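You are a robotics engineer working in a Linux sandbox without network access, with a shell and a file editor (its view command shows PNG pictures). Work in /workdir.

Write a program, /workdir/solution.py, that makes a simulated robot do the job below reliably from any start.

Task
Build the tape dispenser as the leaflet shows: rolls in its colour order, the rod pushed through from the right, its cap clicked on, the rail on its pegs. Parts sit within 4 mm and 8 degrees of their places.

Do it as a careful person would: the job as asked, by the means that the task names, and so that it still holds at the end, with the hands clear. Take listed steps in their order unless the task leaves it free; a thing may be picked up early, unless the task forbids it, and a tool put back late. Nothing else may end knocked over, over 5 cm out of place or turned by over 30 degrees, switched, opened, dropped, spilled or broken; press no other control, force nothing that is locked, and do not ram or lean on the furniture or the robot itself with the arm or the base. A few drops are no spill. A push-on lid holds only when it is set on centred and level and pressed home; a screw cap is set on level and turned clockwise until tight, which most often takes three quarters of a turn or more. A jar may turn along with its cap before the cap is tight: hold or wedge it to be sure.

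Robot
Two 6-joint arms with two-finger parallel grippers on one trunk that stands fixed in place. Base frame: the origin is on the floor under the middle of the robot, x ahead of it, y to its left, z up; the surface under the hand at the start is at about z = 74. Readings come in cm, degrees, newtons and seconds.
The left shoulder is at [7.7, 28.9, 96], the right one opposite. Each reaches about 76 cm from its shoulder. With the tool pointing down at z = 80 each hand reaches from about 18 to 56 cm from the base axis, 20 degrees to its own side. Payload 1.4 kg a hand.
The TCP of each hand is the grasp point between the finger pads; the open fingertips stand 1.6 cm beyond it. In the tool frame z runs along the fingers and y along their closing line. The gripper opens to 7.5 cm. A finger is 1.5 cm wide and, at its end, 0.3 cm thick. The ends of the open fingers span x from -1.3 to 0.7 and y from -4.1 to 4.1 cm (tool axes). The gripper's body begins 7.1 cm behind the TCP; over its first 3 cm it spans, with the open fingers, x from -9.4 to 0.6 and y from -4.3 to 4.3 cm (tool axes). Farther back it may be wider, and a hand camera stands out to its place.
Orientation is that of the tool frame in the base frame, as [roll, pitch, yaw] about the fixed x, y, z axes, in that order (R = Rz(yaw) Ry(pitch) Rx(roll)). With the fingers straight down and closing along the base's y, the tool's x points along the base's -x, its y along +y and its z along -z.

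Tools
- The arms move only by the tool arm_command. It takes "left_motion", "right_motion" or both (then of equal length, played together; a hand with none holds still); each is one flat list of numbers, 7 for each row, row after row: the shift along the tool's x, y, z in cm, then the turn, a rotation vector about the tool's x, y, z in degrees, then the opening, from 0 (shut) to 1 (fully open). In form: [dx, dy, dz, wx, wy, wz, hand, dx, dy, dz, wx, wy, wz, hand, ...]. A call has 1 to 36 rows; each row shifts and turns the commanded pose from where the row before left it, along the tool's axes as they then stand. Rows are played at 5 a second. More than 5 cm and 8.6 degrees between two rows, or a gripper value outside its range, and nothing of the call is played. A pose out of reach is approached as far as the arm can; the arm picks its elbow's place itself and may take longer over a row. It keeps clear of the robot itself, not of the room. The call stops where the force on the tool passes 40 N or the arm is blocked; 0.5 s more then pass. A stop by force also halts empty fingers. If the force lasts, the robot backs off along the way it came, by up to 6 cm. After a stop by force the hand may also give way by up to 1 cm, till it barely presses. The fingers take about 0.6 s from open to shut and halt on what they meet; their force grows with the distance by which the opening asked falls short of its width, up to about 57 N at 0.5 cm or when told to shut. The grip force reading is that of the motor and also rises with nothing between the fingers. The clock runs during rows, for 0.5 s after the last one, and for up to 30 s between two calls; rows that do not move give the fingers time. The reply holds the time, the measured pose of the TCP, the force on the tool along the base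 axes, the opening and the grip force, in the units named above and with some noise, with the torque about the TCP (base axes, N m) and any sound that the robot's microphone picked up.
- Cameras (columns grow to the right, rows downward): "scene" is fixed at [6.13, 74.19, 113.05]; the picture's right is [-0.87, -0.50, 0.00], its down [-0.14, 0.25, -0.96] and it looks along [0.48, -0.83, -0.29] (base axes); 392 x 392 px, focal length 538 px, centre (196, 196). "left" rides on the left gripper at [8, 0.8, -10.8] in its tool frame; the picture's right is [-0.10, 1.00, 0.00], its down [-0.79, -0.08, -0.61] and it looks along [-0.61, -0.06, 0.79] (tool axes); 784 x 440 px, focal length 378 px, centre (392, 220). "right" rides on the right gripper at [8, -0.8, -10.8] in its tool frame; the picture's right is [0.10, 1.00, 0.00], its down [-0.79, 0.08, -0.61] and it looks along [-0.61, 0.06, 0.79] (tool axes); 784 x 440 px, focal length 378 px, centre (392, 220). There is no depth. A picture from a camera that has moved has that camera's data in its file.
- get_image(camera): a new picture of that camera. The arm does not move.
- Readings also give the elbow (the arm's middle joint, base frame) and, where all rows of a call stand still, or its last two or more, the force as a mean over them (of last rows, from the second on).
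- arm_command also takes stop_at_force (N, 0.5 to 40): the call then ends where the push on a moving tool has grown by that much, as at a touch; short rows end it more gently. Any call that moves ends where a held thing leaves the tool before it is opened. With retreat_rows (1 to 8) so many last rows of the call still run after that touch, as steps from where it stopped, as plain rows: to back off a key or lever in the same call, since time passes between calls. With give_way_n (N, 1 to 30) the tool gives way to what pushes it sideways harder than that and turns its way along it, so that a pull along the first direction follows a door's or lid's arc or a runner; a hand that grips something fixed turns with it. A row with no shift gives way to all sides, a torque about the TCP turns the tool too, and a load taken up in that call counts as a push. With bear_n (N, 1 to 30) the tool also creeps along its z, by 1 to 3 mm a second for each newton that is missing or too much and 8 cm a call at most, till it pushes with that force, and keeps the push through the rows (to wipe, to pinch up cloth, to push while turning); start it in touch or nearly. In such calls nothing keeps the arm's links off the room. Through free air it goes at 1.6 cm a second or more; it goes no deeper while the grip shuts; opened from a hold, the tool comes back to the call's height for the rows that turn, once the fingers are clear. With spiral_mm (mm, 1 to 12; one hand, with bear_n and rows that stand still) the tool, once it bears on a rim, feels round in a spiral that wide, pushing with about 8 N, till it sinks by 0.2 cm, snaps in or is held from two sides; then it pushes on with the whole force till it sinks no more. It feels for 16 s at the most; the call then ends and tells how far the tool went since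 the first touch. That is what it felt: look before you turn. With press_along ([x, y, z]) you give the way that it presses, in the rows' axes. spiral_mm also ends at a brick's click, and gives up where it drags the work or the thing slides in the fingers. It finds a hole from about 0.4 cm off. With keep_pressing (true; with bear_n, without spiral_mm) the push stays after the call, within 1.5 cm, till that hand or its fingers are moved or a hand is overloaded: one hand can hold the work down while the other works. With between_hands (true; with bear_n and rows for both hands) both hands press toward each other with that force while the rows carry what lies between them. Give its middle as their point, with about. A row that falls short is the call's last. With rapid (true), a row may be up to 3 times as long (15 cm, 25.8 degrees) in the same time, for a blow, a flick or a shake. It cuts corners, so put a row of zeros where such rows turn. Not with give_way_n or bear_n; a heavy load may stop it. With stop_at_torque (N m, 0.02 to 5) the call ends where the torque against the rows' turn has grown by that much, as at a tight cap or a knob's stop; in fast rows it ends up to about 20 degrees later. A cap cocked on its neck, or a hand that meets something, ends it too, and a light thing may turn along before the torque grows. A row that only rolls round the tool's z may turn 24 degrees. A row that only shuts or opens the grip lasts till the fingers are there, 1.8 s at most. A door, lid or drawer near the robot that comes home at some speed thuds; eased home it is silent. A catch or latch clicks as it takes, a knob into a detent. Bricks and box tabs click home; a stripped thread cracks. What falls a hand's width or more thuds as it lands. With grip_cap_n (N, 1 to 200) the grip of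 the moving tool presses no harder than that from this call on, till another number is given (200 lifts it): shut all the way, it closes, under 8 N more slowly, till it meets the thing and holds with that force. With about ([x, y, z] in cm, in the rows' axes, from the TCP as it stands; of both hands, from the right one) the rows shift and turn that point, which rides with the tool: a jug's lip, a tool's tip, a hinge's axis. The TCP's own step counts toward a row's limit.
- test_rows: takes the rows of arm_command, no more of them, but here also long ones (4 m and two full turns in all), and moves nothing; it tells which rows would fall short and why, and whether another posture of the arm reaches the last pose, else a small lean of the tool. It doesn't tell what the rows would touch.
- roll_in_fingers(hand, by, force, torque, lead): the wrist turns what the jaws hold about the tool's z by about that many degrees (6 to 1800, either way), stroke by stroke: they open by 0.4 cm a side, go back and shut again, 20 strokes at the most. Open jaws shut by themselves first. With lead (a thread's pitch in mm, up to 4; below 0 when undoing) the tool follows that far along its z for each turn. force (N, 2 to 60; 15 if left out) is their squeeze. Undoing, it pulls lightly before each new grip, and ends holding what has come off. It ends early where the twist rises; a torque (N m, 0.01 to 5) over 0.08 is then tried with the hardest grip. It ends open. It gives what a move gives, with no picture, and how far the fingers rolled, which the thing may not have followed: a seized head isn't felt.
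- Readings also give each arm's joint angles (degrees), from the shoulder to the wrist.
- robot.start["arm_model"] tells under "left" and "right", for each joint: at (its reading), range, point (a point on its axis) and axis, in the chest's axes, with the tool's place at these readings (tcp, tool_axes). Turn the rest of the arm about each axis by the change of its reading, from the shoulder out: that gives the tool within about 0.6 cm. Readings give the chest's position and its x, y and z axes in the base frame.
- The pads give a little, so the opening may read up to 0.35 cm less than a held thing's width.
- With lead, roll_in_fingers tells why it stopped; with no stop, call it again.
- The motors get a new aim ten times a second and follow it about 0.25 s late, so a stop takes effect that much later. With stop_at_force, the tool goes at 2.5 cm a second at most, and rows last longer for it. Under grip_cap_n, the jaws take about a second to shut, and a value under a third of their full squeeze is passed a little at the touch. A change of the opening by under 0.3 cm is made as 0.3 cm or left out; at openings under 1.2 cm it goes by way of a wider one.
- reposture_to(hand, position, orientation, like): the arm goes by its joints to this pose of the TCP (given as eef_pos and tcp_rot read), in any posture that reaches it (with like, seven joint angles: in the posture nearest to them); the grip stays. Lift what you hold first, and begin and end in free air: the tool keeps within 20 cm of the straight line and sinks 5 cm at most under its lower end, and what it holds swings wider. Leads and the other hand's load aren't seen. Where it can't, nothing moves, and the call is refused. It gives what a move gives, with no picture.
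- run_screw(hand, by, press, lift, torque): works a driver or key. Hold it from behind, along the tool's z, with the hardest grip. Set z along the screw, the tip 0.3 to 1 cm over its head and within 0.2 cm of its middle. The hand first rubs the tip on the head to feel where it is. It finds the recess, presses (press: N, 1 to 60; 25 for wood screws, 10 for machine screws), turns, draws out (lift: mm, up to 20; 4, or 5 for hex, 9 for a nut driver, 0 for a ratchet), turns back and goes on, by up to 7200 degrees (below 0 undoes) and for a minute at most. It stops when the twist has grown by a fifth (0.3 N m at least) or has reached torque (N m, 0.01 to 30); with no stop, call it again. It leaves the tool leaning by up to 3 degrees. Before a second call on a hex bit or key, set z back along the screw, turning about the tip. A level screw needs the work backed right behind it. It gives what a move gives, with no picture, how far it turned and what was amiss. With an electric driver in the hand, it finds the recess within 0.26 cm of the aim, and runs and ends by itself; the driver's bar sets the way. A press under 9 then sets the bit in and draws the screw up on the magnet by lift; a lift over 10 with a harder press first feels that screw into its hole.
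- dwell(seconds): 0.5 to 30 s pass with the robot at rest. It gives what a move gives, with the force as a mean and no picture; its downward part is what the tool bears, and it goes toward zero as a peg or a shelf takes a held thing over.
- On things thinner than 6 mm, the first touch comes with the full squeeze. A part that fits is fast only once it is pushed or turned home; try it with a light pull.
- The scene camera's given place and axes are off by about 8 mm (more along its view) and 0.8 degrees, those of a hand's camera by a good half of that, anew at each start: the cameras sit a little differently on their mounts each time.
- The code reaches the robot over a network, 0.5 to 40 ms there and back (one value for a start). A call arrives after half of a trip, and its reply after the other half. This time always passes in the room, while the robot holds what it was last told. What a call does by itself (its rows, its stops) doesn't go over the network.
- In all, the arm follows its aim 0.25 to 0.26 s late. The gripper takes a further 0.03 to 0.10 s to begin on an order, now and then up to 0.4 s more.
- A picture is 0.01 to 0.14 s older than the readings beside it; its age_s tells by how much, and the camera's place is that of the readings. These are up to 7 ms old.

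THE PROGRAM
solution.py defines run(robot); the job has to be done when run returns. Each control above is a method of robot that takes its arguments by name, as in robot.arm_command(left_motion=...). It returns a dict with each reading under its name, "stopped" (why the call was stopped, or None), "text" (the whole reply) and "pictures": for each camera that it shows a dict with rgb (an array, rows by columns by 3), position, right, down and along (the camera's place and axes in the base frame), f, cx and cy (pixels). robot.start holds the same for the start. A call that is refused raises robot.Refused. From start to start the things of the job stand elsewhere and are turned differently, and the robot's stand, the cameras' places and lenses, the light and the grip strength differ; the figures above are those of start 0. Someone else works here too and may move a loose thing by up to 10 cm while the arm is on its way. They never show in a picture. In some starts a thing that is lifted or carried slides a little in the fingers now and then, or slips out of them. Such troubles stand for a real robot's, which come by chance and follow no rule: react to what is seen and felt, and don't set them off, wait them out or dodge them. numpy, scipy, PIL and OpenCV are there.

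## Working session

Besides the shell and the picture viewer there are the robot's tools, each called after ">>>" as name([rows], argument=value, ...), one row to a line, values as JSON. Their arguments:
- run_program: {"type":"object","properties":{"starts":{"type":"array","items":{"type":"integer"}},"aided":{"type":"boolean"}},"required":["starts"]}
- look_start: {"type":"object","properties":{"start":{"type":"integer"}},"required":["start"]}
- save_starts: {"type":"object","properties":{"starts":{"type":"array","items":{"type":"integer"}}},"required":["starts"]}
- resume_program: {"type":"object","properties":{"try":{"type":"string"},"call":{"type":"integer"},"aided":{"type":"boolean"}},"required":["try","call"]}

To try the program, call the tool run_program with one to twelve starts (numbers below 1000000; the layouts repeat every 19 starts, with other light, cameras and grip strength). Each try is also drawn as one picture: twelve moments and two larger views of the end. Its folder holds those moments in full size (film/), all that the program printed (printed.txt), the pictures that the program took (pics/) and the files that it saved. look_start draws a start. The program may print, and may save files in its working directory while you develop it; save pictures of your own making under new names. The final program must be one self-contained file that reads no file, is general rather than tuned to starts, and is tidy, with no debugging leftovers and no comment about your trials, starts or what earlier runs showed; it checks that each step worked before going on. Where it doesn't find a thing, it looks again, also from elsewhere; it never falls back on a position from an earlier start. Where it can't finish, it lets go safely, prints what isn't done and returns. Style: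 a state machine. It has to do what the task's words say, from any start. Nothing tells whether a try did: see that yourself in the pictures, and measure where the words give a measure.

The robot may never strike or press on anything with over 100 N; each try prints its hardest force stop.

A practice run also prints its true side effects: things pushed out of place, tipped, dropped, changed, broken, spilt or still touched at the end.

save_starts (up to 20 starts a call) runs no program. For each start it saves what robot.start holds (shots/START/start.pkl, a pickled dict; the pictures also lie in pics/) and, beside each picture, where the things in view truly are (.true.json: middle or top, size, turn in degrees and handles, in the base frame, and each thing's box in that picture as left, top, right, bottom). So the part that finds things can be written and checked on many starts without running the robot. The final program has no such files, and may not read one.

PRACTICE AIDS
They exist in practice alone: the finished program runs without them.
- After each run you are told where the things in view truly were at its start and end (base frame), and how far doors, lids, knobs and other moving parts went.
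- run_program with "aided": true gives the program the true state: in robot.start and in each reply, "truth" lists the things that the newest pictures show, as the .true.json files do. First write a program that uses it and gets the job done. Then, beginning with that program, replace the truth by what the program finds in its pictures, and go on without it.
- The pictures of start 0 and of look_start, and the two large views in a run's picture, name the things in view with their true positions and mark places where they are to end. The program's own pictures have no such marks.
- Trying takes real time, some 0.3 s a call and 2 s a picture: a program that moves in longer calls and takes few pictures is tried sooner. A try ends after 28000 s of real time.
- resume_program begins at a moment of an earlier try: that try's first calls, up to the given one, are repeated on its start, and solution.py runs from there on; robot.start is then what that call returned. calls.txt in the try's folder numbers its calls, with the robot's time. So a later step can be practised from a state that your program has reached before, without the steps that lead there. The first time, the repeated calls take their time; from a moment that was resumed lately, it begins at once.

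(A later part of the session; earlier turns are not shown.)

```bash
cd /workdir && cat src/c_view* src/d_fit*
```

```text
# ---------------------------------------------------------------- pictures

GRID = 2.0
BOARD = np.array([17.0, 43.0])
MAT_COLOUR = np.array([101.0, 120.0, 158.0])


def sample(image, uv):
    """Bilinear samples at pixel coordinates; zero outside the picture."""
    points = (uv.reshape(-1, 2) - 0.5).clip(-9999, 9999).astype(np.float32)
    padded = np.zeros((-(-max(len(points), 1) // 1000) * 1000, 2), np.float32)
    padded[:len(points)] = points
    out = cv2.remap(image, padded.reshape(-1, 1000, 2), None, cv2.INTER_LINEAR, borderValue=0)
    return out.reshape((-1,) + image.shape[2:])[:len(points)].reshape(uv.shape[:-1] + image.shape[2:])


def ramp(value, low, high):
    return np.clip((value - low) / (high - low), 0, 1)


def square(size):
    return np.ones((size, size), np.uint8)


class View:
    """One picture of a hand camera, with the camera's pose and the fingers in front of it."""

    def __init__(self, picture):
        self.raw = np.asarray(picture["rgb"])[..., :3].astype(np.float32)
        self.f, self.centre = picture["f"], np.array([picture["cx"], picture["cy"]])
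        self.size = np.array(self.raw.shape[1::-1])
        self.given = frame(square_up(np.array([picture[k] for k in ("right", "down", "along")]).T), picture["position"])
        self.pose, self.fixed, self.fingers, self.tool = None, False, [], None
        self.rgb = self.balanced()
        smooth = np.log(cv2.GaussianBlur(self.rgb, (0, 0), 1.0) + 8)
        self.warm = smooth[..., 0] - smooth[..., 2]
        self.tint = smooth[..., 0] + smooth[..., 2] - 2 * smooth[..., 1]
        self.hue, self.chroma = np.degrees(np.arctan2(self.tint, self.warm)), np.hypot(self.tint, self.warm)
        self.light = smooth[..., 1] - np.log(MAT_COLOUR[1] + 8)
        self.maps = {}

    def stand(self, tool, mount, width):
        """Sets the pose of the hand that took the picture."""
        self.tool, self.pose = tool, tool @ mount
        self.fingers = finger_solids(tool, width) + [(PALM, tool)]

    def balanced(self):
        """The picture scaled so that the mat has about its standard colour."""
        small = cv2.GaussianBlur(self.raw, (0, 0), 2)[::4, ::4] + 4
        r, g, b = cv2.split(small)
        mat = (b > 1.33 * r) & (b > 1.15 * g) & (g > r) & (g < 1.4 * r) & (b > 80)
        if mat.sum() < 300:
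            return self.raw
        gain = (MAT_COLOUR + 4) / np.median(small[mat], axis=0)
        return self.raw * (gain[1] * (gain / gain[1]) ** 0.6).astype(np.float32)

    def map(self, colour):
        """How much each pixel looks like that material, from 0 to 1."""
        if colour not in self.maps:
            self.maps[colour] = COLOURS[colour](self).astype(np.float32)
        return self.maps[colour]

    def hued(self, low, high, chroma):
        half = (high - low) / 2
        outside = ramp(np.abs(wrap(self.hue - low - half)), half - 3, half + 3)
        return (1 - outside) * ramp(self.chroma, 0.8 * chroma, 1.2 * chroma)

    def rays(self, uv):
        return np.c_[(uv - self.centre) / self.f, np.ones(len(uv))]

    def project(self, points, pose=None):
        local = apply(inverse(self.pose if pose is None else pose), points)
        return self.centre + self.f * local[..., :2] / np.maximum(local[..., 2:], 0.5)

    def inside(self, uv, border=2):
        return ((uv > border) & (uv < self.size - border)).all(-1)

    def onto(self, uv, z, pose=None):
        """Where the sight lines of these pixels meet the level z."""
        pose = self.pose if pose is None else pose
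        rays = self.rays(uv) @ pose[:3, :3].T
        return pose[:3, 3] + rays * ((z - pose[2, 3]) / np.minimum(rays[:, 2], -1e-3))[:, None]

    def clear(self):
        """The pixels that the hands do not cover."""
        if "clear" not in self.maps:
            mask = np.ones(self.raw.shape[:2], np.uint8)
            for solid, T in self.fingers:
                points = apply(T, solid.points)
                if apply(inverse(self.pose), points)[:, 2].max() > 2:
                    cv2.fillConvexPoly(mask, cv2.convexHull(self.project(points).clip(-9999, 9999).astype(np.int32)), 0)
            self.maps["clear"] = cv2.erode(mask, square(11)).astype(np.float32)
        return self.maps["clear"]

    def hidden(self, points, others=(), margin=0.12, fingers=True):
        """Which points lie behind the fingers or behind one of the (solid, pose) pairs."""
        eye, out = self.pose[:3, 3], np.zeros(len(points), bool)
        rays = points - eye
        rays = rays / np.linalg.norm(rays, axis=1, keepdims=True)
        for solid, T in itertools.chain(self.fingers if fingers else (), others):
            middle = apply(T, solid.centre) - eye
            close = middle @ middle - np.maximum(rays @ middle, 0) ** 2 < (solid.radius + 3 * abs(margin)) ** 2
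            if close.any():
                back = inverse(T)
                out[close] |= solid.blocks(apply(back, eye), apply(back, points[close]), margin)
        return out


def band(value, low, high, soft):
    return ramp(value, low - soft, low + soft) * (1 - ramp(value, high - soft, high + soft))


COLOURS = {
    "mat": lambda v: v.hued(143, 179, 0.24) * (1 - ramp(v.chroma, 0.6, 0.7)) * ramp(v.light, -1.3, -1.0),
    "white": lambda v: band(v.warm, -0.17, 0.24, 0.05) * band(v.tint, -0.17, 0.14, 0.04) * ramp(v.light, -0.6, -0.3),
    "steel": lambda v: band(v.warm, -0.2, 0.4, 0.05) * band(v.tint, -0.17, 0.14, 0.04) * ramp(v.light, -0.6, -0.3),
    "wood": lambda v: np.maximum(v.hued(-22, 20, 0.25), v.hued(-50, 20, 0.13) * ramp(v.raw[..., 0], 240, 250)),
    "glare": lambda v: ramp(v.light, 0.3, 0.5) * (1 - ramp(v.chroma, 0.15, 0.3)),
    "dark": lambda v: band(v.warm, -0.33, 0.33, 0.05) * (1 - ramp(v.light, 0.0, 0.25)),
    "red": lambda v: v.hued(26, 56, 0.42),
    "pink": lambda v: v.hued(56, 93, 0.17),
    "purple": lambda v: v.hued(95, 136, 0.24),
    "blue": lambda v: np.maximum(v.hued(180, 228, 0.2), v.hued(162, 200, 0.62)),
    "green": lambda v: v.hued(234, 292, 0.22),
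    "yellow": lambda v: v.hued(298, 338, 0.2),
}


def grid_points(view):
    """Sub-pixel points on the mat's thin bright lines, with the lines' normals."""
    mat = cv2.morphologyEx((view.map("mat") > 0.5).astype(np.uint8), cv2.MORPH_CLOSE, square(3))
    mat = cv2.erode(mat, square(7), borderValue=0) > 0
    if mat.sum() < 2000:
        return np.zeros((0, 2)), np.zeros((0, 2))
    grey = cv2.GaussianBlur(np.log(view.raw[..., :2].sum(2) + 30), (0, 0), 1.1)
    gx, gy = (cv2.Sobel(grey, cv2.CV_32F, i, 1 - i) / 8 for i in (1, 0))
    xx, xy, yy = (cv2.Sobel(grey, cv2.CV_32F, i, 2 - i) / 4 for i in (2, 1, 0))
    angle = np.arctan2(cv2.GaussianBlur(2 * gx * gy, (0, 0), 3), cv2.GaussianBlur(gx * gx - gy * gy, (0, 0), 3)) / 2
    nx, ny = np.cos(angle), np.sin(angle)
    crest = -(xx * nx * nx + 2 * xy * nx * ny + yy * ny * ny)
    offset = (gx * nx + gy * ny) / np.maximum(crest, 1e-6)
    on = mat & (crest > max(2.6 * np.median(np.abs((xx - yy)[mat])), 0.002)) & (np.abs(offset) < 0.6)
    rows, columns = np.nonzero(on)
    normals = np.c_[nx[on], ny[on]]
    return np.c_[columns, rows] + 0.5 + normals * offset[on][:, None], normals


def grid_fix(view, guess):
    """The camera's pose from the grid, true up to whole cells; None if the grid is not clear."""
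    uv, normals = grid_points(view)
    if len(uv) < 200:
        return None
    R, t, rays = guess[:3, :3], guess[:3, 3], view.rays(uv)
    planes = np.cross(rays, np.c_[-normals[:, 1], normals[:, 0], np.zeros(len(uv))])
    planes /= np.linalg.norm(planes, axis=1, keepdims=True)
    for scale in (0.2, 0.15, 0.1, 0.07, 0.05):
        turned = planes @ R.T
        along = np.abs(turned[:, :2]).argmin(1)
        error, J = turned[np.arange(len(uv)), along], np.cross(turned, EYE[along])[:, 2]
        weighted = J / (1 + (error / scale) ** 2) ** 2
        R = turn(-Z * (weighted @ error) / (weighted @ J + 0.3)) @ R
    keep = (np.abs(error) < 0.17) & (rays @ R[2] < -0.3 * np.linalg.norm(rays, axis=1))
    rays, across = rays[keep], 1 - along[keep]
    if min((across == 0).sum(), (across == 1).sum()) < 50:
        return None
    index = np.arange(len(rays))
    few = np.concatenate([index[across == k][::max(1, (across == k).sum() // 350)] for k in (0, 1)])
    heights = t[2] + np.arange(-2.5, 2.51, 0.1)

    def regularity(rotation):
        d = rays[few] @ rotation.T
        waves = np.exp(-2j * np.pi / GRID * heights[:, None] * d[np.arange(len(few)), across[few]] / d[:, 2])
        sums = np.array([waves[:, across[few] == k].mean(1) for k in (0, 1)])
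        i = np.abs(sums).sum(0).argmax()
        return np.abs(sums[:, i]).sum(), rotation, heights[i], -np.angle(sums[:, i]) * GRID / 2 / np.pi

    def most_regular(rotations):
        return max(map(regularity, rotations), key=lambda result: result[0])

    for tilts in ((0,), np.arange(-4, 5) * 0.026):
        best = most_regular(turn([a, b, 0]) @ R for a in tilts for b in tilts)
        for step in (0.02, 0.01, 0.005):
            for _ in range(4):
                tried = most_regular(turn(s * step * a) @ best[1] for a in EYE for s in (1, -1))
                if tried[0] <= best[0]:
                    break
                best = tried
        if best[0] > 1.7:
            break
    _, R, height, phase = best
    t = np.r_[phase + GRID * np.round((t[:2] - phase) / GRID), height]
    for scale in (5, 4, 3, 2, 1.5, 1, 0.7, 0.5, 0.5):
        d = rays @ R.T
        on_line = t - d * (t[2] / d[:, 2])[:, None]
        on_line[index, across] = np.round(on_line[index, across] / GRID) * GRID
        direction = EYE[1 - across]
        planes = np.cross(on_line - t, direction)
        pixels = view.f / np.linalg.norm((planes @ R)[:, :2], axis=1)
        error = (planes * d).sum(1) * pixels
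        J = np.c_[-np.cross(direction, d), np.cross(d, planes)] * pixels[:, None]
        weighted = J.T / (1 + (error / scale) ** 2) ** 2
        information = weighted @ J + np.diag([1, 1, 1, 100, 100, 100])
        step = -np.linalg.solve(information, weighted @ error)
        t, R = t + step[:3], turn(step[3:]) @ R
    good = np.abs(error) < 1
    clear = min(good[across == k].mean() for k in (0, 1)) > 0.6
    if not clear or np.sqrt(np.diag(np.linalg.inv(information))[:3].max()) > 0.1:
        return None
    return frame(R, t)


def edge_cells(view, pose):
    """By how many cells the pose is off along x and along y, where a rim of the board shows it."""
    mat = cv2.morphologyEx(view.map("mat"), cv2.MORPH_CLOSE, square(3)) * view.clear()
    table = ramp(view.warm, -0.1, 0.1) * view.clear()
    _, labels, stats, _ = cv2.connectedComponentsWithStats((cv2.erode(mat, square(7)) > 0.5).astype(np.uint8))
    u, v = np.meshgrid(np.arange(4, view.size[0], 8), np.arange(4, view.size[1], 8))
    solid = (labels[v, u] > 0) & (stats[labels[v, u], 4] > 2500)
    ground = view.onto(np.c_[u[solid], v[solid]], 0, pose)
    ground = ground[np.linalg.norm(ground - pose[:3, 3], axis=1) < 3 * pose[2, 3]]
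    cells = [None, None]
    for k in (0, 1) if len(ground) > 50 else ():
        best = 8.0
        run = np.arange(ground[:, 1 - k].min(), ground[:, 1 - k].max(), 0.5)
        for sign in (1, -1):
            outer = np.sort(sign * ground[:, k])[-4]
            for rim in 1 + GRID * (np.floor((outer - 1) / GRID) + np.arange(3)):
                points = np.zeros((3, len(run), 3))
                points[..., 1 - k], points[..., k] = run, sign * (rim + np.array([[-0.45], [0.45], [1.5]]))
                uv = view.project(points, pose)
                length = 0.5 * (sample(mat, uv[0]) * (1 - sample(mat, uv[1])) * sample(table, uv[2]) > 0.5).sum()
                if length > best:
                    best, cells[k] = length, int(round(sign * (BOARD[k] - rim) / GRID))
    return cells


# ---------------------------------------------------------------- fitting outlines

def along_path(points, spacing):
    """Evenly spaced points of a polyline, with its direction at each."""
    points = np.asarray(points, float)
    steps = np.diff(points, axis=0)
    lengths = np.maximum(np.linalg.norm(steps, axis=1), 1e-9)
    ends = np.cumsum(lengths)
    count = max(int(ends[-1] / spacing), 1)
    at = (np.arange(count) + 0.5) * ends[-1] / count
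    i = np.searchsorted(ends, at)
    directions = steps[i] / lengths[i, None]
    return points[i + 1] - directions * (ends[i] - at)[:, None], directions


def closed(points):
    return np.vstack([points, points[:1]])


class Shape:
    """A rigid part: convex bodies, and borders of its faces that show as edges.

    A border is a polyline and its face's normal; the face lies to the left of it. The colour
    is one for all, or one for each outlined body.
    """

    def __init__(self, colour, bodies, outlined=(), borders=(), spacing=0.3):
        self.colours, self.spacing = (colour,) if isinstance(colour, str) else colour, spacing
        self.solids = [Solid(points) for points in bodies]
        self.outlined = [self.solids[i] for i in outlined]
        self.points = np.vstack([solid.points for solid in self.solids])
        self.borders = np.zeros((0, 4, 3))
        for path, normal in borders:
            points, directions = along_path(path, spacing)
            normals = np.tile(np.asarray(normal, float), (len(points), 1))
            rows = np.stack([points, directions, np.cross(normals, directions), normals], 1)
            self.borders = np.vstack([self.borders, rows])

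    def at(self, pose):
        return [(solid, pose) for solid in self.solids]

    def edges(self, view, pose, others):
        """Visible edge points in the part's frame, their outward picture normals, and their body (-1 on borders)."""
        eye = apply(inverse(pose), view.pose[:3, 3])
        sight = eye - self.borders[:, 0]
        facing = (sight * self.borders[:, 3]).sum(1) > 0.15 * np.linalg.norm(sight, axis=1)
        rows = [self.borders[facing, :3]]
        for solid in self.outlined:
            hull = cv2.convexHull(view.project(apply(pose, solid.points)).astype(np.float32), returnPoints=False).ravel()
            points, directions = along_path(closed(solid.points[hull]), self.spacing)
            rows.append(np.stack([points, directions, solid.centre - points], 1))
        points, directions, inward = np.vstack(rows).transpose(1, 0, 2)
        body = np.repeat(np.arange(len(rows)) - 1, [len(row) for row in rows])
        uv, ahead, within = (view.project(apply(pose, points + 0.01 * d)) for d in (0, directions, inward))
        normals = (ahead - uv)[:, ::-1] * [1, -1]
        normals /= np.maximum(np.linalg.norm(normals, axis=1, keepdims=True), 1e-9)
        normals *= -np.sign(((within - uv) * normals).sum(1, keepdims=True))
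        keep = view.inside(uv, 6) & (apply(inverse(view.pose) @ pose, points)[:, 2] > 2)
        if "steel" in self.colours:   # its underside mirrors the mat
            keep &= (body != self.colours.index("steel")) | (points * (1, 0, 1) @ pose[2, :3] > -0.2)
        if keep.any():
            world = apply(pose, points[keep])
            keep[keep] = ~view.hidden(world, others) & ~view.hidden(world, self.at(pose), -0.03, fingers=False)
        return points[keep], normals[keep], body[keep]


def edge_candidates(view, colours, uv, normals, body, reach):
    """Offsets along the normals at which the picture has an edge of that material, and their scores."""
    t = np.arange(-reach - 4, reach + 5)
    line = uv[:, None] + t[:, None] * normals[:, None]
    beside = 1.2 * normals[:, None, ::-1] * [1, -1]
    rgb = sum(sample(view.rgb, line + k * beside) for k in (-1, 0, 1)) / 3
    material = np.choose(body.clip(0, len(colours) - 1)[:, None], [sample(view.map(c), line) for c in colours])
    material = np.maximum(material, 0.25 * sample(view.map("glare"), line))

    def moved(values, *offsets):
        return sum(values[:, 4 + k:len(t) - 4 + k] for k in offsets) / len(offsets)

    slope = np.zeros(rgb.shape[:2])
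    slope[:, 1:-1] = np.linalg.norm(rgb[:, 2:] - rgb[:, :-2], axis=2)
    before, here, after = (moved(slope, k) for k in (-1, 0, 1))
    step = np.linalg.norm(moved(rgb, 2, 3) - moved(rgb, -2, -3), axis=2)
    contrast = np.minimum(2 * here, step) / (moved(rgb, 0).mean(2) + 40)
    score = contrast ** 2 / (contrast ** 2 + 0.2 ** 2) * (0.15 + 0.85 * moved(material, -3, -4))
    score *= 1 - 0.5 * (body >= 0)[:, None] * moved(material, 3, 4)
    score *= (here >= before) & (here > after) & view.inside(line[:, 4:-4], 5)
    return t[4:-4] + 0.5 * (after - before) / np.maximum(2 * here - before - after, 1e-6).clip(np.abs(after - before)), score


class Fit:
    """The pose at which a shape's edges match the pictures best, near an expected pose.

    The spread holds the expected error along (cm) and about (degrees) the shape's own axes through the pivot.
    Of the `count` edge points in sight, `support` is the share that the pictures bear out.
    """

    def __init__(self, shape, expected, spread, views, others=(), pivot=(0, 0, 0)):
        self.shape, self.views, self.others, self.pivot = shape, views, others, np.array(pivot, float)
        self.scale = np.r_[spread[:3], np.radians(spread[3:])]
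        self.pose, self.state = expected, np.zeros(6)
        self.support, self.count = 0.0, 0
        if self.measure(None):
            self.guess()
            self.refine((3, 2))
        if self.measure(6):
            self.refine((2, 1.3, 1))
        if self.measure(4):
            self.refine((1, 0.8, 0.8))
            self.count, self.support = len(self.J), float((self.matches(1.2)[1] > 0.2).mean())

    def measure(self, reach):
        found = []
        for view in self.views:
            points, normals, body = self.shape.edges(view, self.pose, self.others)
            if len(points):
                T = inverse(view.pose) @ self.pose
                local = apply(T, points)
                pull = np.c_[normals, -(normals * local[:, :2]).sum(1) / local[:, 2]] * view.f / local[:, 2:] @ T[:3, :3]
                J = np.c_[pull, np.cross(points - self.pivot, pull)] * self.scale
                found.append((view, view.project(apply(self.pose, points)), normals, body, J))
        if sum(len(f[1]) for f in found) < 8:
            return False
        self.J, self.step = np.vstack([f[4] for f in found]), np.zeros(6)
        self.reach = reach or int(np.clip(2.5 * np.percentile(np.linalg.norm(self.J, axis=1), 80), 6, 45))
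        candidates = [edge_candidates(f[0], self.shape.colours, *f[1:4], self.reach) for f in found]
        self.offsets, self.scores = (np.vstack(c) for c in zip(*candidates))
        return True

    def guess(self):
        """Random search over the whole spread, narrowing round the best matches."""
        random, few = np.random.default_rng(0), slice(None, None, 1 + len(self.J) // 250)
        J, scores, rows = self.J[few], self.scores[few], np.arange(len(self.J[few]))
        best, width = np.zeros((1, 6)), 1.2
        for blur in (self.reach / 7, self.reach / 12, self.reach / 20, 0):
            blur = max(blur, 1.2)
            shifts = np.arange(-int(2.5 * blur), int(2.5 * blur) + 1)
            padded = np.pad(scores, ((0, 0), (len(shifts), len(shifts))))
            profile = np.max([np.roll(padded, k, 1) * np.exp(-0.5 * (k / blur) ** 2) for k in shifts], axis=0)
            tried = np.vstack([best, best[random.integers(len(best), size=1500)] + width * random.normal(size=(1500, 6))])
            tried *= self.scale > 0
            columns = np.rint(tried @ J.T + self.reach + len(shifts)).astype(int).clip(0, profile.shape[1] - 1)
            merit = profile[rows, columns].mean(1) - 0.006 * (tried ** 2).sum(1)
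            best, width = tried[np.argsort(-merit)[:12]], width / 2.5
        self.step = best[0]

    def matches(self, width):
        misses = self.offsets - (self.J @ self.step)[:, None]
        value = self.scores * np.exp(-0.5 * (misses / width) ** 2)
        rows, best = np.arange(len(value)), value.argmax(1)
        return self.offsets[rows, best], value[rows, best]

    def refine(self, widths):
        for width in widths:
            targets, weights = self.matches(width)
            weighted = self.J.T * weights * 0.5
            self.step = np.linalg.solve(weighted @ self.J + np.eye(6), weighted @ targets - self.state)
        move = self.step * self.scale
        self.pose = self.pose @ frame(turn(move[3:]), move[:3] + self.pivot) @ shift(*-self.pivot)
        self.state = self.state + self.step
```

```bash
cd /workdir && cat src/f_arm*; cat xdev.py | head -120; ls
```

```text
# ---------------------------------------------------------------- one arm

FRICTION = np.array([0.23, 0.65, 0.56, 0.35, 0.43, 0.45])   # degrees by which each joint trails its aim
STIFFNESS = np.array([80.0, 80, 80, 11, 10, 10])            # N m per radian
FLEX = 0.022                                                 # cm for each newton that the motors do not see
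PLAY = 0.15
BOARD_GUESS = (36.0, 0.0, 74.8)


def tool_axes(yaw=0.0, pitch=0.0, roll=0.0):
    """Fingers down with the camera on the near side, then leaned forward, sideways and turned."""
    return spin(Z, yaw) @ spin(X, roll) @ spin(Y, 180 - pitch)


def eased(count):
    return (1 - np.cos(np.pi * np.arange(1, count + 1) / count)) / 2


class Lag:
    """By how many degrees each joint trails its aim: a bias from loads, and friction against its motion."""

    SCATTER = np.array([0.05] * 3 + [0.0027] * 3)   # of the tool, from one stop to the next

    def __init__(self):
        self.bias, self.friction = np.zeros(6), FRICTION.copy()
        self.cov = np.diag(np.repeat([0.5, 0.12], 6)) ** 2

    def at(self, lead):
        return self.bias + self.friction * lead

    def lead(self, lag):
        return np.clip((lag - self.bias) / self.friction, -1, 1)

    def doubt(self, bias, friction=0.0):
        self.cov = self.cov + np.diag(np.repeat([bias, friction], 6)) ** 2

    def learn(self, lead, lag, jacobian):
        """Takes in the lag of the joints that were sliding when a move ended."""
        spread = np.linalg.pinv(jacobian) * self.SCATTER
        scatter, sliding = spread @ spread.T, np.abs(lead) == 1
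        self.cov[:6, :6] += 0.2 * scatter
        H = np.c_[np.eye(6), np.diag(lead)][sliding]
        gain = self.cov @ H.T @ np.linalg.inv(H @ self.cov @ H.T + (scatter + 0.002 * np.eye(6))[sliding][:, sliding])
        step = gain @ (lag - self.at(lead))[sliding]
        self.bias, self.friction = self.bias + step[:6], np.clip(self.friction + step[6:], 0.3 * FRICTION, 2.5 * FRICTION)
        self.cov = self.cov - gain @ H @ self.cov


def send(paths, **options):
    """Plays joint aims and openings on one arm or both; tells why the motion was cut short, if it was."""
    arms = list(paths)
    for first in range(0, len(paths[arms[0]]), 36):
        pieces = {arm: path[first:first + 36] for arm, path in paths.items()}
        reply = arms[0].robot.arm_command(**{arm.hand + "_motion": arm.rows(pieces[arm]) for arm in arms}, **options)
        for arm in arms:
            arm.aim, arm.opening = pieces[arm][-1]
            arm.read(reply)
        for arm in arms: TRACE.append(dict(hand=arm.hand, aims=np.array([p[0] for p in paths[arm][first:first + 36]]), q=arm.q, bias=np.c_[arm.lag.bias, arm.lag.friction], f=reply[arm.hand + "_wrist_force"], t=reply[arm.hand + "_ft_torque"], load=arm.load and arm.load.name, time=reply["time"], text=reply["text"], J=arm.kin.jacobian(arm.q)))  #dev
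        if reply["stopped"] or "short" in reply["text"]:
            note("STOP", reply["stopped"], reply["text"][:200])  #dev
            for arm in arms:
                arm.resync()
            return reply["stopped"] or "fell short"
    return None


class Arm:
    """A hand with its camera. Poses are the true ones, in the board's frame."""

    def __init__(self, robot, hand):
        self.robot, self.hand, self.side = robot, hand, 1 if hand == "left" else -1
        self.kin = Kinematics(robot.start, hand)
        self.cal = Calibration(self.kin, BOARD_GUESS)
        self.q, self.slack, self.mount, self.lag = None, np.zeros(6), None, Lag()
        self.load, self.hold, self.grasp, self.origin = None, None, None, None
        self.read(robot.start)
        self.aim, self.opening = self.q, min(self.width, OPEN)

    def read(self, reply):
        roll, pitch, yaw = reply[self.hand + "_tcp_rot"]
        self.reading = shift(*reply[self.hand + "_eef_pos"]) @ spin(Z, yaw) @ spin(Y, pitch) @ spin(X, roll)
        rounded, q = np.array(reply[self.hand + "_joint angles"])[JOINTS], self.kin.inverse(self.reading)
        q = rounded if q is None or np.abs(q - rounded).max() > 3 else q
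        if self.q is not None:
            self.slack = np.clip(self.slack + (q - self.q) / PLAY, -1, 1)
        self.q, self.reply, self.width = q, reply, reply[self.hand + "_gripper_width"]

    def resync(self):
        self.aim = self.q + self.lag.at(0)
        self.lag.doubt(0.5)

    @property
    def pose(self):
        return self.cal.pose(self.q, self.slack)

    def joints(self, pose):
        """Motor angles for a pose, or None if it is not well within reach."""
        q = self.cal.joints(pose)
        if q is None or q[2] < 18 or (q < self.kin.limits[:, 0] + 3).any() or (q > self.kin.limits[:, 1] - 3).any():
            return None
        return q

    def strain(self, q):
        """How awkward a posture is: 0 when easy, about 1 near a limit."""
        room = np.minimum(q - self.kin.limits[:, 0], self.kin.limits[:, 1] - q)
        return (np.maximum(1 - room / 20, 0) ** 2).sum() + max((55 - q[2]) / 37, 0) ** 2

    def solids(self, q=None, width=None):
        """The hand and the forearm."""
        q = self.q if q is None else q
        tool, points, axes = self.kin.chain(q)
        along = unit(points[3] - points[2])
        forearm = inverse(tool) @ frame(np.array([along, axes[2], cross(along, axes[2])]).T, points[3])
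        pose = self.cal.pose(q, self.slack)
        return hand_solids(pose, self.width if width is None else width) + [(FOREARM, pose @ forearm)]

    def rows(self, path):
        numbers, before = [], self.aim
        for aim, opening in path:
            step = inverse(self.kin.forward(before)) @ self.kin.forward(aim)
            numbers += [*step[:3, 3], *np.degrees(rotvec(step[:3, :3])), min(max(opening / OPEN, 0), 1)]
            before = aim
        return [float(n) for n in numbers]

    def play(self, aims, opening=None, **options):
        opening = self.opening if opening is None else opening
        return send({self: [(aim, opening) for aim in aims]}, **options)

    def led(self, path):
        """Aims that run ahead of a joint path by as much as each joint trails, and the joints' last directions."""
        lead, aims = self.lag.lead(self.aim - self.q), []
        for before, q in zip([self.q, *path], path):
            lead = np.clip(lead + (q - before) / 0.08, -1, 1)
            aims.append(q + self.lag.at(lead))
        return aims, lead

    def follow(self, path, opening=None, free=True, **options):
        """Moves along a joint path and comes to rest. A move in free air teaches the lag."""
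        start, (aims, lead) = self.q, self.led(path)
        stopped = self.play(aims + aims[-1:], opening, **options)
        way = np.abs(self.q - start).max()
        self.lag.doubt(min(0.01 + 0.015 * way, 0.4), min(0.005 + 0.003 * way, 0.06))
        if free and not stopped:
            driven = ((path[-1] - np.array([start, *path])) * lead).max(0) > 0.7
            self.lag.learn(lead * driven, self.aim - self.q, self.kin.jacobian(self.q))
            if not self.load and np.abs(self.lag.bias).max() > 2.5:   # more than any sag: a stop has put the aim off
                self.aim, self.lag.bias = self.aim - self.lag.bias, np.zeros(6)
        return stopped

    def swing(self, *goals, opening=None, speed=16.0):
        """Moves every joint evenly to its goal, from one posture to the next."""
        path = []
        for start, goal in zip((self.q, *goals), goals):
            poses = [self.kin.forward(start + s * (goal - start)) for s in np.linspace(0, 1, 7)]
            far, angle = 6 * np.max([apart(a, b) for a, b in zip(poses, poses[1:])], axis=0)
            path += [start + s * (goal - start) for s in eased(int(np.pi / 2 * max(far * 5 / speed, angle / 7)) + 2)]
        return self.follow(path, opening)

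    def through(self, poses):
        """The joint path through poses, of which the first is about the present one."""
        path = [self.cal.joints(pose, self.slack) for pose in poses]
        if any(q is None for q in path):
            raise Trouble("a move is out of reach")
        return [q + (self.q - path[0]) * s for q, s in zip(path, np.linspace(1, 0, len(path)))][1:]

    def line(self, goal, speed=4.0, opening=None, **options):
        return self.follow(self.through([self.pose, *between(self.pose, goal, speed)]), opening, **options)

    def reach(self, goal, tolerance):
        """Goes straight to a pose in free air, again if a load makes the hand fall short of it."""
        for _ in range(4):
            if apart(self.pose, goal)[0] > tolerance:
                self.line(goal)

    def arrive(self, goal, way=-1.5 * Z):
        """Comes to a pose along a way, with a run-up for every joint: only that makes the stop repeatable."""
        start, end = (self.cal.joints(pose) for pose in (shift(*-way) @ goal, goal))
        if start is None or end is None:
            raise Trouble("a move is out of reach")
        side = np.where(end - start > -0.2, 1, -1)
        run, end = side * np.maximum(np.abs(end - start), 1.0), self.cal.joints(goal, side)
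        back = end - run - self.q
        path = [self.q + s * back for s in eased(int(np.abs(back).max() / 2) + 2)]
        return self.follow(path + [end - s * run for s in np.linspace(1, 0, 5)])

    def grip(self, opening, force=200):
        self.play([self.aim], opening, grip_cap_n=force)

    def picture(self):
        view = View(self.robot.get_image(camera=self.hand)["pictures"][self.hand])
        if self.mount is None:
            self.find_mount(view)
        return view

    def find_mount(self, view):
        """Where the camera truly sits on the hand, from the outline of the open fingers."""
        view.pose = inverse(self.reading) @ view.given
        fit = Fit(finger_outline(self.width), np.eye(4), [0.45] * 3 + [0.4] * 3, [view])
        if fit.support > 0.8:
            self.mount = inverse(fit.pose) @ view.pose

    def look(self, free=True):
        """A picture with the camera's true pose. In free air it also teaches the calibration."""
        view, back = self.picture(), inverse(self.mount)
        view.stand(self.pose, self.mount, self.width)
        fix = grid_fix(view, view.pose)
        if fix is not None:
            fix = self.whole_cells(view, fix)
        if fix is not None:
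            view.stand(fix @ back, self.mount, self.width)
            view.fixed = True
            if free:
                self.cal.learn(self.q, self.slack, view.tool)
            self.cal.pin(self.q, self.slack, view.tool)
        return view

    def whole_cells(self, view, fix):
        """Settles which grid cells are in view, by the calibration and by the board's rims."""
        cells = [None, None]
        for _ in range(2 if self.cal.anchor is not None else 0):
            steps = [range(-2, 3) if cell is None else [cell] for cell in cells]
            options = [shift(GRID * i, GRID * j) @ fix for i, j in itertools.product(*steps)]
            misfit = self.cal.misfit(self.q, self.slack, [T @ inverse(self.mount) for T in options])
            best, second = np.sort([*misfit, np.inf])[:2]
            if best < 60 and second > 2 * best + 10:
                return options[misfit.argmin()]
            cells = edge_cells(view, fix)
        cells = edge_cells(view, fix)
        return None if None in cells else shift(GRID * cells[0], GRID * cells[1]) @ fix


class Push:
    """A hand that bears along a line through a point of its tool, with the give of its joints made up for."""

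    def __init__(self, arm, origin, point, way):
        self.arm, self.origin, self.point, self.way = arm, origin, np.asarray(point, float), way
        self.force, self.trim = 0.0, np.zeros(6)

    @property
    def depth(self):
        """How far the hand has come beyond its origin."""
        return self.way @ (apply(self.arm.pose, self.point) - apply(self.origin, self.point)) - FLEX * self.force

    def posture(self, depth):
        q = self.arm.cal.joints(shift(*(depth + FLEX * self.force) * self.way) @ self.origin, self.arm.slack)
        if q is None:
            raise Trouble("a push is out of reach")
        return q

    def give(self, q):
        """The degrees by which each joint gives under one newton."""
        way = self.way @ self.arm.cal.robot[:3, :3]
        lever = self.arm.kin.forward(q)[:3, :3] @ self.point
        return np.degrees(np.degrees(np.r_[way, cross(lever, way)] @ self.arm.kin.jacobian(q)) / 100 / STIFFNESS)

    def path(self, depth):
        """Rows toward a depth, which also take out what the hand is off its line."""
        arm, q = self.arm, self.posture(depth)
        self.trim = 0.8 * self.trim + 0.6 * (self.posture(self.depth) - arm.q)
        goal = q + arm.lag.at(0) + self.force * self.give(q) + self.trim
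        return [(arm.aim + s * (goal - arm.aim), arm.opening) for s in (1 / 3, 2 / 3, 1)]


class Weight(Push):
    """A push that holds a thing down; how deep the hand is tells nothing about the work."""

    depth = 0.0


class Press:
    """One hand drives along its line while the other, if there is one, stands its ground against it."""

    def __init__(self, driver, anvil=None, balance=0.0):
        self.driver, self.anvil, self.balance = driver, anvil, balance
        self.snapped, self.force, self.short = False, 0.0, 0.0

    @property
    def backed(self):
        return self.anvil.depth if self.anvil else 0.0

    def step(self, depth):
        paths = {self.driver.arm: self.driver.path(depth)}
        if self.anvil:
            self.anvil.force = self.driver.force + self.balance
            paths[self.anvil.arm] = self.anvil.path(0)
        stopped, leeway = send(paths), 4 + self.driver.force / 4
        self.balance = np.clip(self.balance - 1.6 * self.backed, -leeway, leeway)
        self.snapped |= any(sound in self.driver.arm.reply["text"] for sound in ("snap", "click"))
        note("  vice %.1f %.1f  %.2f %.2f" % (self.driver.force, self.balance, self.driver.depth, self.backed), *[(difference(shift(*p.depth * p.way) @ p.origin, p.arm.pose) * [1, 1, 1, 57, 57, 57])[[0, 2, 3, 5]] for p in (self.driver, self.anvil) if p], self.driver.arm.reply[self.driver.arm.hand + "_wrist_force"], "SNAP" * self.snapped)  #dev
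        if stopped:
            self.driver.force = self.balance = 0.0
        return stopped

    def close(self, depth, rate, most, known=0.0):
        """Presses on to a depth, a snap or the most force, then eases off; notes that force and how far it stayed short.

        The force grows by up to that rate in each step in which the hand falls behind, and faster
        while it is under one that is known to be needed.
        """
        driver = self.driver
        for _ in range(100):
            before = driver.depth
            if self.step(min(before + 0.8, depth + 0.3 - self.backed)):
                break
            if driver.depth + self.backed > depth or self.snapped or driver.force > most:
                break
            gain = max(rate, (known - driver.force) / 2)
            driver.force = max(driver.force + gain * max(1 - (driver.depth - before) / 0.6, -1.5), 0)
        reached, balance = driver.depth, self.balance
        self.force, self.short = driver.force, depth - reached - self.backed
        note("pressed %d steps %.1f N short %.2f" % (_, self.force, self.short), self.snapped)  #dev
        tru(driver.arm, "end")  #dev
        for share in np.linspace(1, 0, int(self.force / 5) + 2)[1:]:
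            driver.force, self.balance = share * self.force, share * balance
            if self.step(reached):
                break
        for push in filter(None, (driver, self.anvil)):
            push.arm.lag.doubt(0.5)


import pickle,traceback,glob,copy
class Proxy:
    def __init__(s,robot): s.r=robot;s.n=0;s.start=robot.start;s.Refused=robot.Refused;s.time=robot.start['time']
    def __getattr__(s,k):
        f=getattr(s.r,k)
        def g(**kw):
            s.n+=1;out=f(**kw);s.time=out.get('time',s.time);return out
        return g
CK=[]
def tru(J,tag):
    a=getattr(J,'right',J);R=a.robot
    if 'truth' not in a.reply: return
    t=R.get_image(camera='left')['truth']+R.get_image(camera='right')['truth']
    get=lambda n:sorted({tuple(x['centre']):x for x in t if x['name']==n}.values(),key=lambda x:x['centre'][1])
    if not get('dispenser base'): return
    b=get('dispenser base')[0];B=inverse(flat(*b['centre'][:2],wrap(b['yaw']+90,180),74.88))
    rel=lambda x,ref:'(%.1f %.1f %.1f/%s)'%(*(apply(B,x['centre'])-ref),x.get('tilt'))
    out=[rel(d,(AXIS_X,SLOTS[np.abs(SLOTS-apply(B,d['centre'])[1]).argmin()],AXIS_Z)) for d in get('divider')]
    for n,S in(('dispenser rod',ROD_SEAT),('end cap',CAP_SEAT),('front rail',RAIL_SEAT)):
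        out+=[n.split()[-1]+rel(x,S[:3,3]) for x in get(n) if np.abs(apply(B,x['centre'])-S[:3,3])[[0,2]].max()<4]
    out+=['rolls']+['%.1f'%min(apply(B,d['centre'])[1]-CRADLES,key=abs) for d in get('washi tape')]
    note('TRUE',tag,b['centre'][:2],b['yaw'],*out)
def checkpoint(J,state):
    P=J.left.robot
    arms=[dict(cal={k:getattr(a.cal,k) for k in('value','cov','anchor','rest')},lag=dict(a.lag.__dict__),f={k:getattr(a,k) for k in('q','slack','mount','aim','opening','hold','width','origin')},load=a.load and J.parts.index(a.load),grasp=a.grasp and a.grasp._replace(arm=None)._asdict()) for a in J.arms]
    job={k:v for k,v in J.__dict__.items() if isinstance(v,(int,float,bool,str,tuple,type(None),collections.Counter)) and k!='arms' and not isinstance(v,Grasp)}
    CK.append(copy.deepcopy(dict(n=P.n,time=P.time,state=state,arms=arms,job=job,parts=[(p.pose,p.spread,p.seat,p.place) for p in J.parts],racks=[(s.points,T) for s,T in J.racks],start={k:v for k,v in J.start.items() if k not in('pictures','truth')})))
    note('==',state,'call',P.n,'t',P.time)
def restore(P):
    now=P.start
    import base64
    c=pickle.loads(base64.b64decode(CKPT))
    assert abs(c['time']-now['time'])<3,(c['time'],now['time'])
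    P.start=c['start'];P.n=c['n'];J=Job(P);J.__dict__.update(c['job']);J.lookouts=[]
    for a,d in zip(J.arms,c['arms']):
        a.cal.__dict__.update(d['cal']);a.lag.__dict__.update(d['lag']);a.__dict__.update(d['f']);a.read(now)
        a.load=None if d['load'] is None else J.parts[d['load']];a.grasp=d['grasp'] and Grasp(**d['grasp'])._replace(arm=a)
        for g in(J.head_grasp,J.cap_grasp):
            if a.grasp and np.allclose(a.grasp.tool,g.tool): a.grasp=g
    for p,d in zip(J.parts,c['parts']): p.pose,p.spread,p.seat,p.place=(*d,None)[:4]
    for p in J.dividers:
        if p.seat is not None: p.place=shift(AXIS_X,SLOTS[np.abs(SLOTS-p.seat[1,3]).argmin()],AXIS_Z)
    J.racks=[(Solid(p),T) for p,T in c['racks']]
    return J,c['state']
def run(robot):
    P=Proxy(robot)
    try:
        J,state=restore(P) if robot.start['time']>0.5 else (Job(P),'get_bearings')
        if 'experiment' in globals(): experiment(J,state)
        else: J.run(state if hasattr(J,state) else J.next_state())
        checkpoint(J,'end')
    except Exception: print(traceback.format_exc()[-500:])
    open('log.txt','w').write('\n'.join(LOG))
    for n,o in(('keep',KEEP),('trace',TRACE),('ck',CK)): pickle.dump(o,open(n+'.pkl','wb'))
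build.py
core.py
dbg.py
dims.py
e1.py
ed1.py
ed2.py
ed3.py
ed4.py
ed5.py
fake.py
fin.py
final_try.py
fit1.py
fl.sh
grid.py
kin.py
kv.py
ld.py
lg.sh
lib0.py
lib1.py
meas.py
mont.py
p11.py
pics
plot.py
prep.py
prep2.py
runs
shots
slides.py
solution.py
src
src_bak1
src_bak2
src_bak3
start0
t1.py
t10.py
t11.py
t12.py
t13.py
t14.py
t15.py
t16.py
t17.py
t18.py
t19.py
t2.py
t20.py
t21.py
t22.py
t23.py
t24.py
t25.py
t26.py
t27.py
t28.py
t29.py
t3.py
t30.py
t31.py
t32.py
t33.py
t34.py
t35.py
t36.py
t37.py
t38.py
t39.py
t4.py
t40.py
t41.py
t42.py
t43.py
t44.py
t45.py
t46.py
t47.py
t48.py
t49.py
t5.py
t50.py
t51.py
t52.py
t53.py
t54.py
t55.py
t56.py
t57.py
t6.py
t60.py
t61.pkl
t61.py
t62.py
t63.py
t64.py
t7.py
t8.py
t9.py
v
why.py
x1.py
x10.py
x2.py
x3.py
x4.py
x5.py
x6.py
x7.py
x8.py
x9.py
xdev.py
xdrop.py
xf.py
xland.py
xrec.py
xs.py
xstop.py
```

```bash
cd /workdir && cat kv.py ld.py t49.py lg.sh; ls runs | tail -12; grep -n "TROUBLE\|== \|look\|found" runs/061_start59/log.txt | tail -75
```

```text
from dbg import *
import sys,glob
class R: start=pickle.load(open('/workdir/shots/0/start.pkl','rb'))
def keep(run):
    d=glob.glob('/workdir/runs/%s*'%run)[0];return pickle.load(open(d+'/keep.pkl','rb'))
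def kview(k):
    v=View(dict(rgb=cv2.imdecode(k['jpg'],1),f=k['f'],cx=392,cy=220,right=[1,0,0],down=[0,1,0],along=[0,0,1],position=[0,0,0]))
    v.stand(k['tool'],inverse(k['tool'])@k['pose'],k['width']);v.fixed=k['fixed'];return v
def scene(k):
    S=Scene(R)
    for p,T in zip(S.parts,k['parts']): p.pose=T
    return S
def draw(k,zoom=1,crop=None,S=None):
    v=kview(k);S=S or scene(k)
    im=cv2.resize(v.raw.astype(np.uint8),None,fx=zoom,fy=zoom,interpolation=cv2.INTER_CUBIC)
    for p in S.parts:
        if p.pose is None: continue
        pts,n,o=p.shape.edges(v,p.pose,S.bodies([p]))
        for q in v.project(apply(p.pose,pts))[::2 if zoom<2 else 1]: cv2.circle(im,(int(round((q[0]*zoom-.5)*16)),int(round((q[1]*zoom-.5)*16))),12,(0,255,0),-1,cv2.LINE_AA,4)
    if crop: im=im[int(crop[1]*zoom):int(crop[3]*zoom),int(crop[0]*zoom):int(crop[2]*zoom)]
    return Image.fromarray(im)
if __name__=='__main__':
    K=keep(sys.argv[1]);raw='raw' in sys.argv;idx=[int(a) for a in sys.argv[4:] if a!='raw']
    mont([Image.fromarray(kview(K[i]).raw.astype(np.uint8)) if raw else draw(K[i]) for i in idx],'/workdir/v/a.png',int(sys.argv[2]),float(sys.argv[3]),idx)
from dbg import *
import core,glob
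core.checkpoint=core.tru=lambda *a:None
def load(run,n=None):
    C=pickle.load(open(glob.glob('/workdir/runs/%s*'%run)[0]+'/ck.pkl','rb'))
    c=C[-1] if n is None else [c for c in C if c['n']==n][-1]
    class P: start=c['start']
    J=Job(P);J.__dict__.update(c['job'])
    for a,d in zip(J.arms,c['arms']):
        a.cal.__dict__.update(d['cal']);a.lag.__dict__.update(d['lag']);a.__dict__.update(d['f'])
        a.load=None if d['load'] is None else J.parts[d['load']];a.grasp=d['grasp'] and Grasp(**d['grasp'])._replace(arm=a)
    for p,d in zip(J.parts,c['parts']): p.pose,p.spread,p.seat,p.place=(*d,None)[:4]
    J.racks=[(Solid(p),T) for p,T in c['racks']]
    return J
import sys,time,re
from ld import *
from kv import kview,keep
for run in sys.argv[1:]:
    d=glob.glob('/workdir/runs/%s*'%run)[0];L=open(d+'/log.txt').read().split('\n')
    C=pickle.load(open(d+'/ck.pkl','rb'));K=keep(run)
    idx=[]
    for l in L:
        if l.startswith('look'): idx.append(int(l.split()[1]))
        if l.startswith('found'): break
    c=[c for c in C if c['state'] not in('get_bearings','survey')][0]
    J=load(run,c['n']);old=[p.pose for p in J.parts]
    for p in J.parts: p.pose=None
    J.racks=[]
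    views=[kview(K[i]) for i in idx if K[i]['fixed']]
    core.LOG.clear();t=time.time();J.search(views,0.6)
    out=[]
    for p in J.parts:
        if p.pose is None: out.append(p.name+' LOST');continue
        dd=min(apart(p.pose,o)[0] for q,o in zip(J.parts,old) if q.name==p.name and o is not None)
        if dd>0.15: out.append('%s %.2f'%(p.name,dd))
    sup=[(l.split()[1],l.split()[-2],l.split()[-1]) for l in core.LOG if l.startswith('found') and float(l.split()[-2])<0.8]
    print(run,len(views),'%.0fs'%(time.time()-t),out,sup)
#!/bin/bash
# compact log: trims joined on one line
grep -v '^found' /workdir/runs/$1*/log.txt | awk '/^  trim/{printf "t(%s) ",$2;next}{print}' | sed -E 's/  */ /g;s/\[ /[/g;s/(^|[^0-9])0\.([0-9])/\1.\2/g' | cut -c1-${2:-210}
060_start49
060_start50
060_start54
060_start62
061_start58
061_start59
061_start60
061_start61
061_start63
061_start64
061_start70
061_start71
337:look 75 right True [ 0.05  0.03 -0.03] 632.60
343:look 76 left True [-0.12  0.11 -0.09] 643.30
344:look 77 left True [-0.13 -0.03 -0.02] 646.50
345:look 78 left True [-0.04 -0.07 -0.  ] 649.40
346:look 79 left True [-0.01 -0.02 -0.18] 652.90
347:look 80 right True [0.   0.05 0.01] 659.20
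348:look 81 right True [0.02 0.06 0.06] 662.30
349:look 82 right True [0.02 0.12 0.04] 664.70
350:look 83 right True [ 0.07  0.03 -0.02] 668.20
356:TROUBLE survey the yellow roll is not to be seen
357:== recover call 297 t 671.90
358:== survey call 297 t 671.90
359:look 84 left True [-0.04 -0.01 -0.  ] 679.90
360:look 85 left True [-0.04 -0.    0.08] 684.40
361:look 86 left True [-0.03 -0.04  0.03] 688.90
362:look 87 left True [-0.01  0.   -0.04] 693.40
363:look 88 left True [ 0.04  0.04 -0.07] 698.70
364:look 89 right True [-0.05 -0.03 -0.07] 707.40
365:look 90 right True [-0.05 -0.01 -0.  ] 711.90
366:look 91 right True [0.05 0.1  0.09] 716.40
367:look 92 right True [-0.04 -0.03 -0.  ] 720.90
368:look 93 right True [ 0.05  0.02 -0.04] 726.10
374:look 94 left True [-0.09  0.12 -0.03] 735.50
375:look 95 left True [-0.11 -0.04  0.01] 738.60
376:look 96 left True [-0.01 -0.03  0.02] 741.60
377:look 97 left True [-0.03 -0.   -0.19] 745.10
378:look 98 right True [-0.01  0.02  0.01] 751.40
379:look 99 right True [0.03 0.04 0.05] 754.40
380:look 100 right True [0.02 0.11 0.04] 756.90
381:look 101 right True [ 0.06  0.02 -0.04] 760.40
387:TROUBLE survey the yellow roll is not to be seen
388:== recover call 337 t 764.10
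389:== survey call 337 t 764.10
390:look 102 left True [-0.03 -0.01 -0.  ] 773.80
391:look 103 left True [-0.03 -0.    0.06] 778.30
392:look 104 left True [-0.01 -0.04  0.01] 783.00
393:look 105 left True [-0.02  0.   -0.04] 787.50
394:look 106 left True [ 0.06  0.02 -0.08] 792.80
395:look 107 right True [-0.03 -0.01 -0.06] 801.50
396:look 108 right True [-0.04  0.03 -0.  ] 806.00
397:look 109 right True [0.05 0.09 0.09] 810.50
398:look 110 right True [-0.02  0.01  0.02] 815.00
399:look 111 right True [ 0.02 -0.01 -0.03] 820.20
405:look 112 left True [-0.1   0.1  -0.03] 830.10
406:look 113 left True [-0.09 -0.03  0.  ] 833.20
407:look 114 left True [-0.   -0.04  0.  ] 836.10
408:look 115 left True [ 0.02 -0.03 -0.17] 839.50
409:look 116 right True [-0.02  0.01  0.03] 845.80
410:look 117 right True [0.03 0.04 0.05] 848.90
411:look 118 right True [0.02 0.08 0.03] 851.40
412:look 119 right True [ 0.07  0.   -0.03] 854.80
418:TROUBLE survey the yellow roll is not to be seen
419:== recover call 377 t 858.50
420:== survey call 377 t 858.50
421:look 120 left True [-0.02 -0.02  0.01] 865.80
422:look 121 left True [-0.04  0.    0.09] 870.30
423:look 122 left True [-0.01 -0.04  0.02] 874.80
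424:look 123 left True [-0.01 -0.   -0.03] 879.30
425:look 124 left True [ 0.07  0.04 -0.09] 884.60
426:look 125 right True [-0.04  0.   -0.11] 893.40
427:look 126 right True [-0.01  0.04 -0.03] 897.90
428:look 127 right True [0.04 0.09 0.09] 902.40
429:look 128 right True [-0.03  0.01  0.  ] 906.90
430:look 129 right True [ 0.03  0.03 -0.03] 912.20
436:look 130 left True [-0.1   0.1  -0.02] 923.40
437:look 131 left True [-0.08 -0.04  0.01] 926.50
438:look 132 left True [-0.   -0.03  0.02] 929.40
439:look 133 left True [-0.02 -0.03 -0.18] 932.90
440:look 134 right True [-0.02  0.01  0.  ] 939.20
441:look 135 right True [0.02 0.01 0.04] 942.30
442:look 136 right True [0.03 0.1  0.05] 944.80
443:look 137 right True [ 0.06 -0.01 -0.05] 948.20
449:TROUBLE survey the yellow roll is not to be seen
450:== recover call 417 t 952.00
451:== end call 417 t 952.00
```

```bash
cd /workdir && python3 kv.py 061_start59 3 0.62 66 67 68 71 72 73 76 77 78 80 81 82 raw
```

```text
(no output)
```

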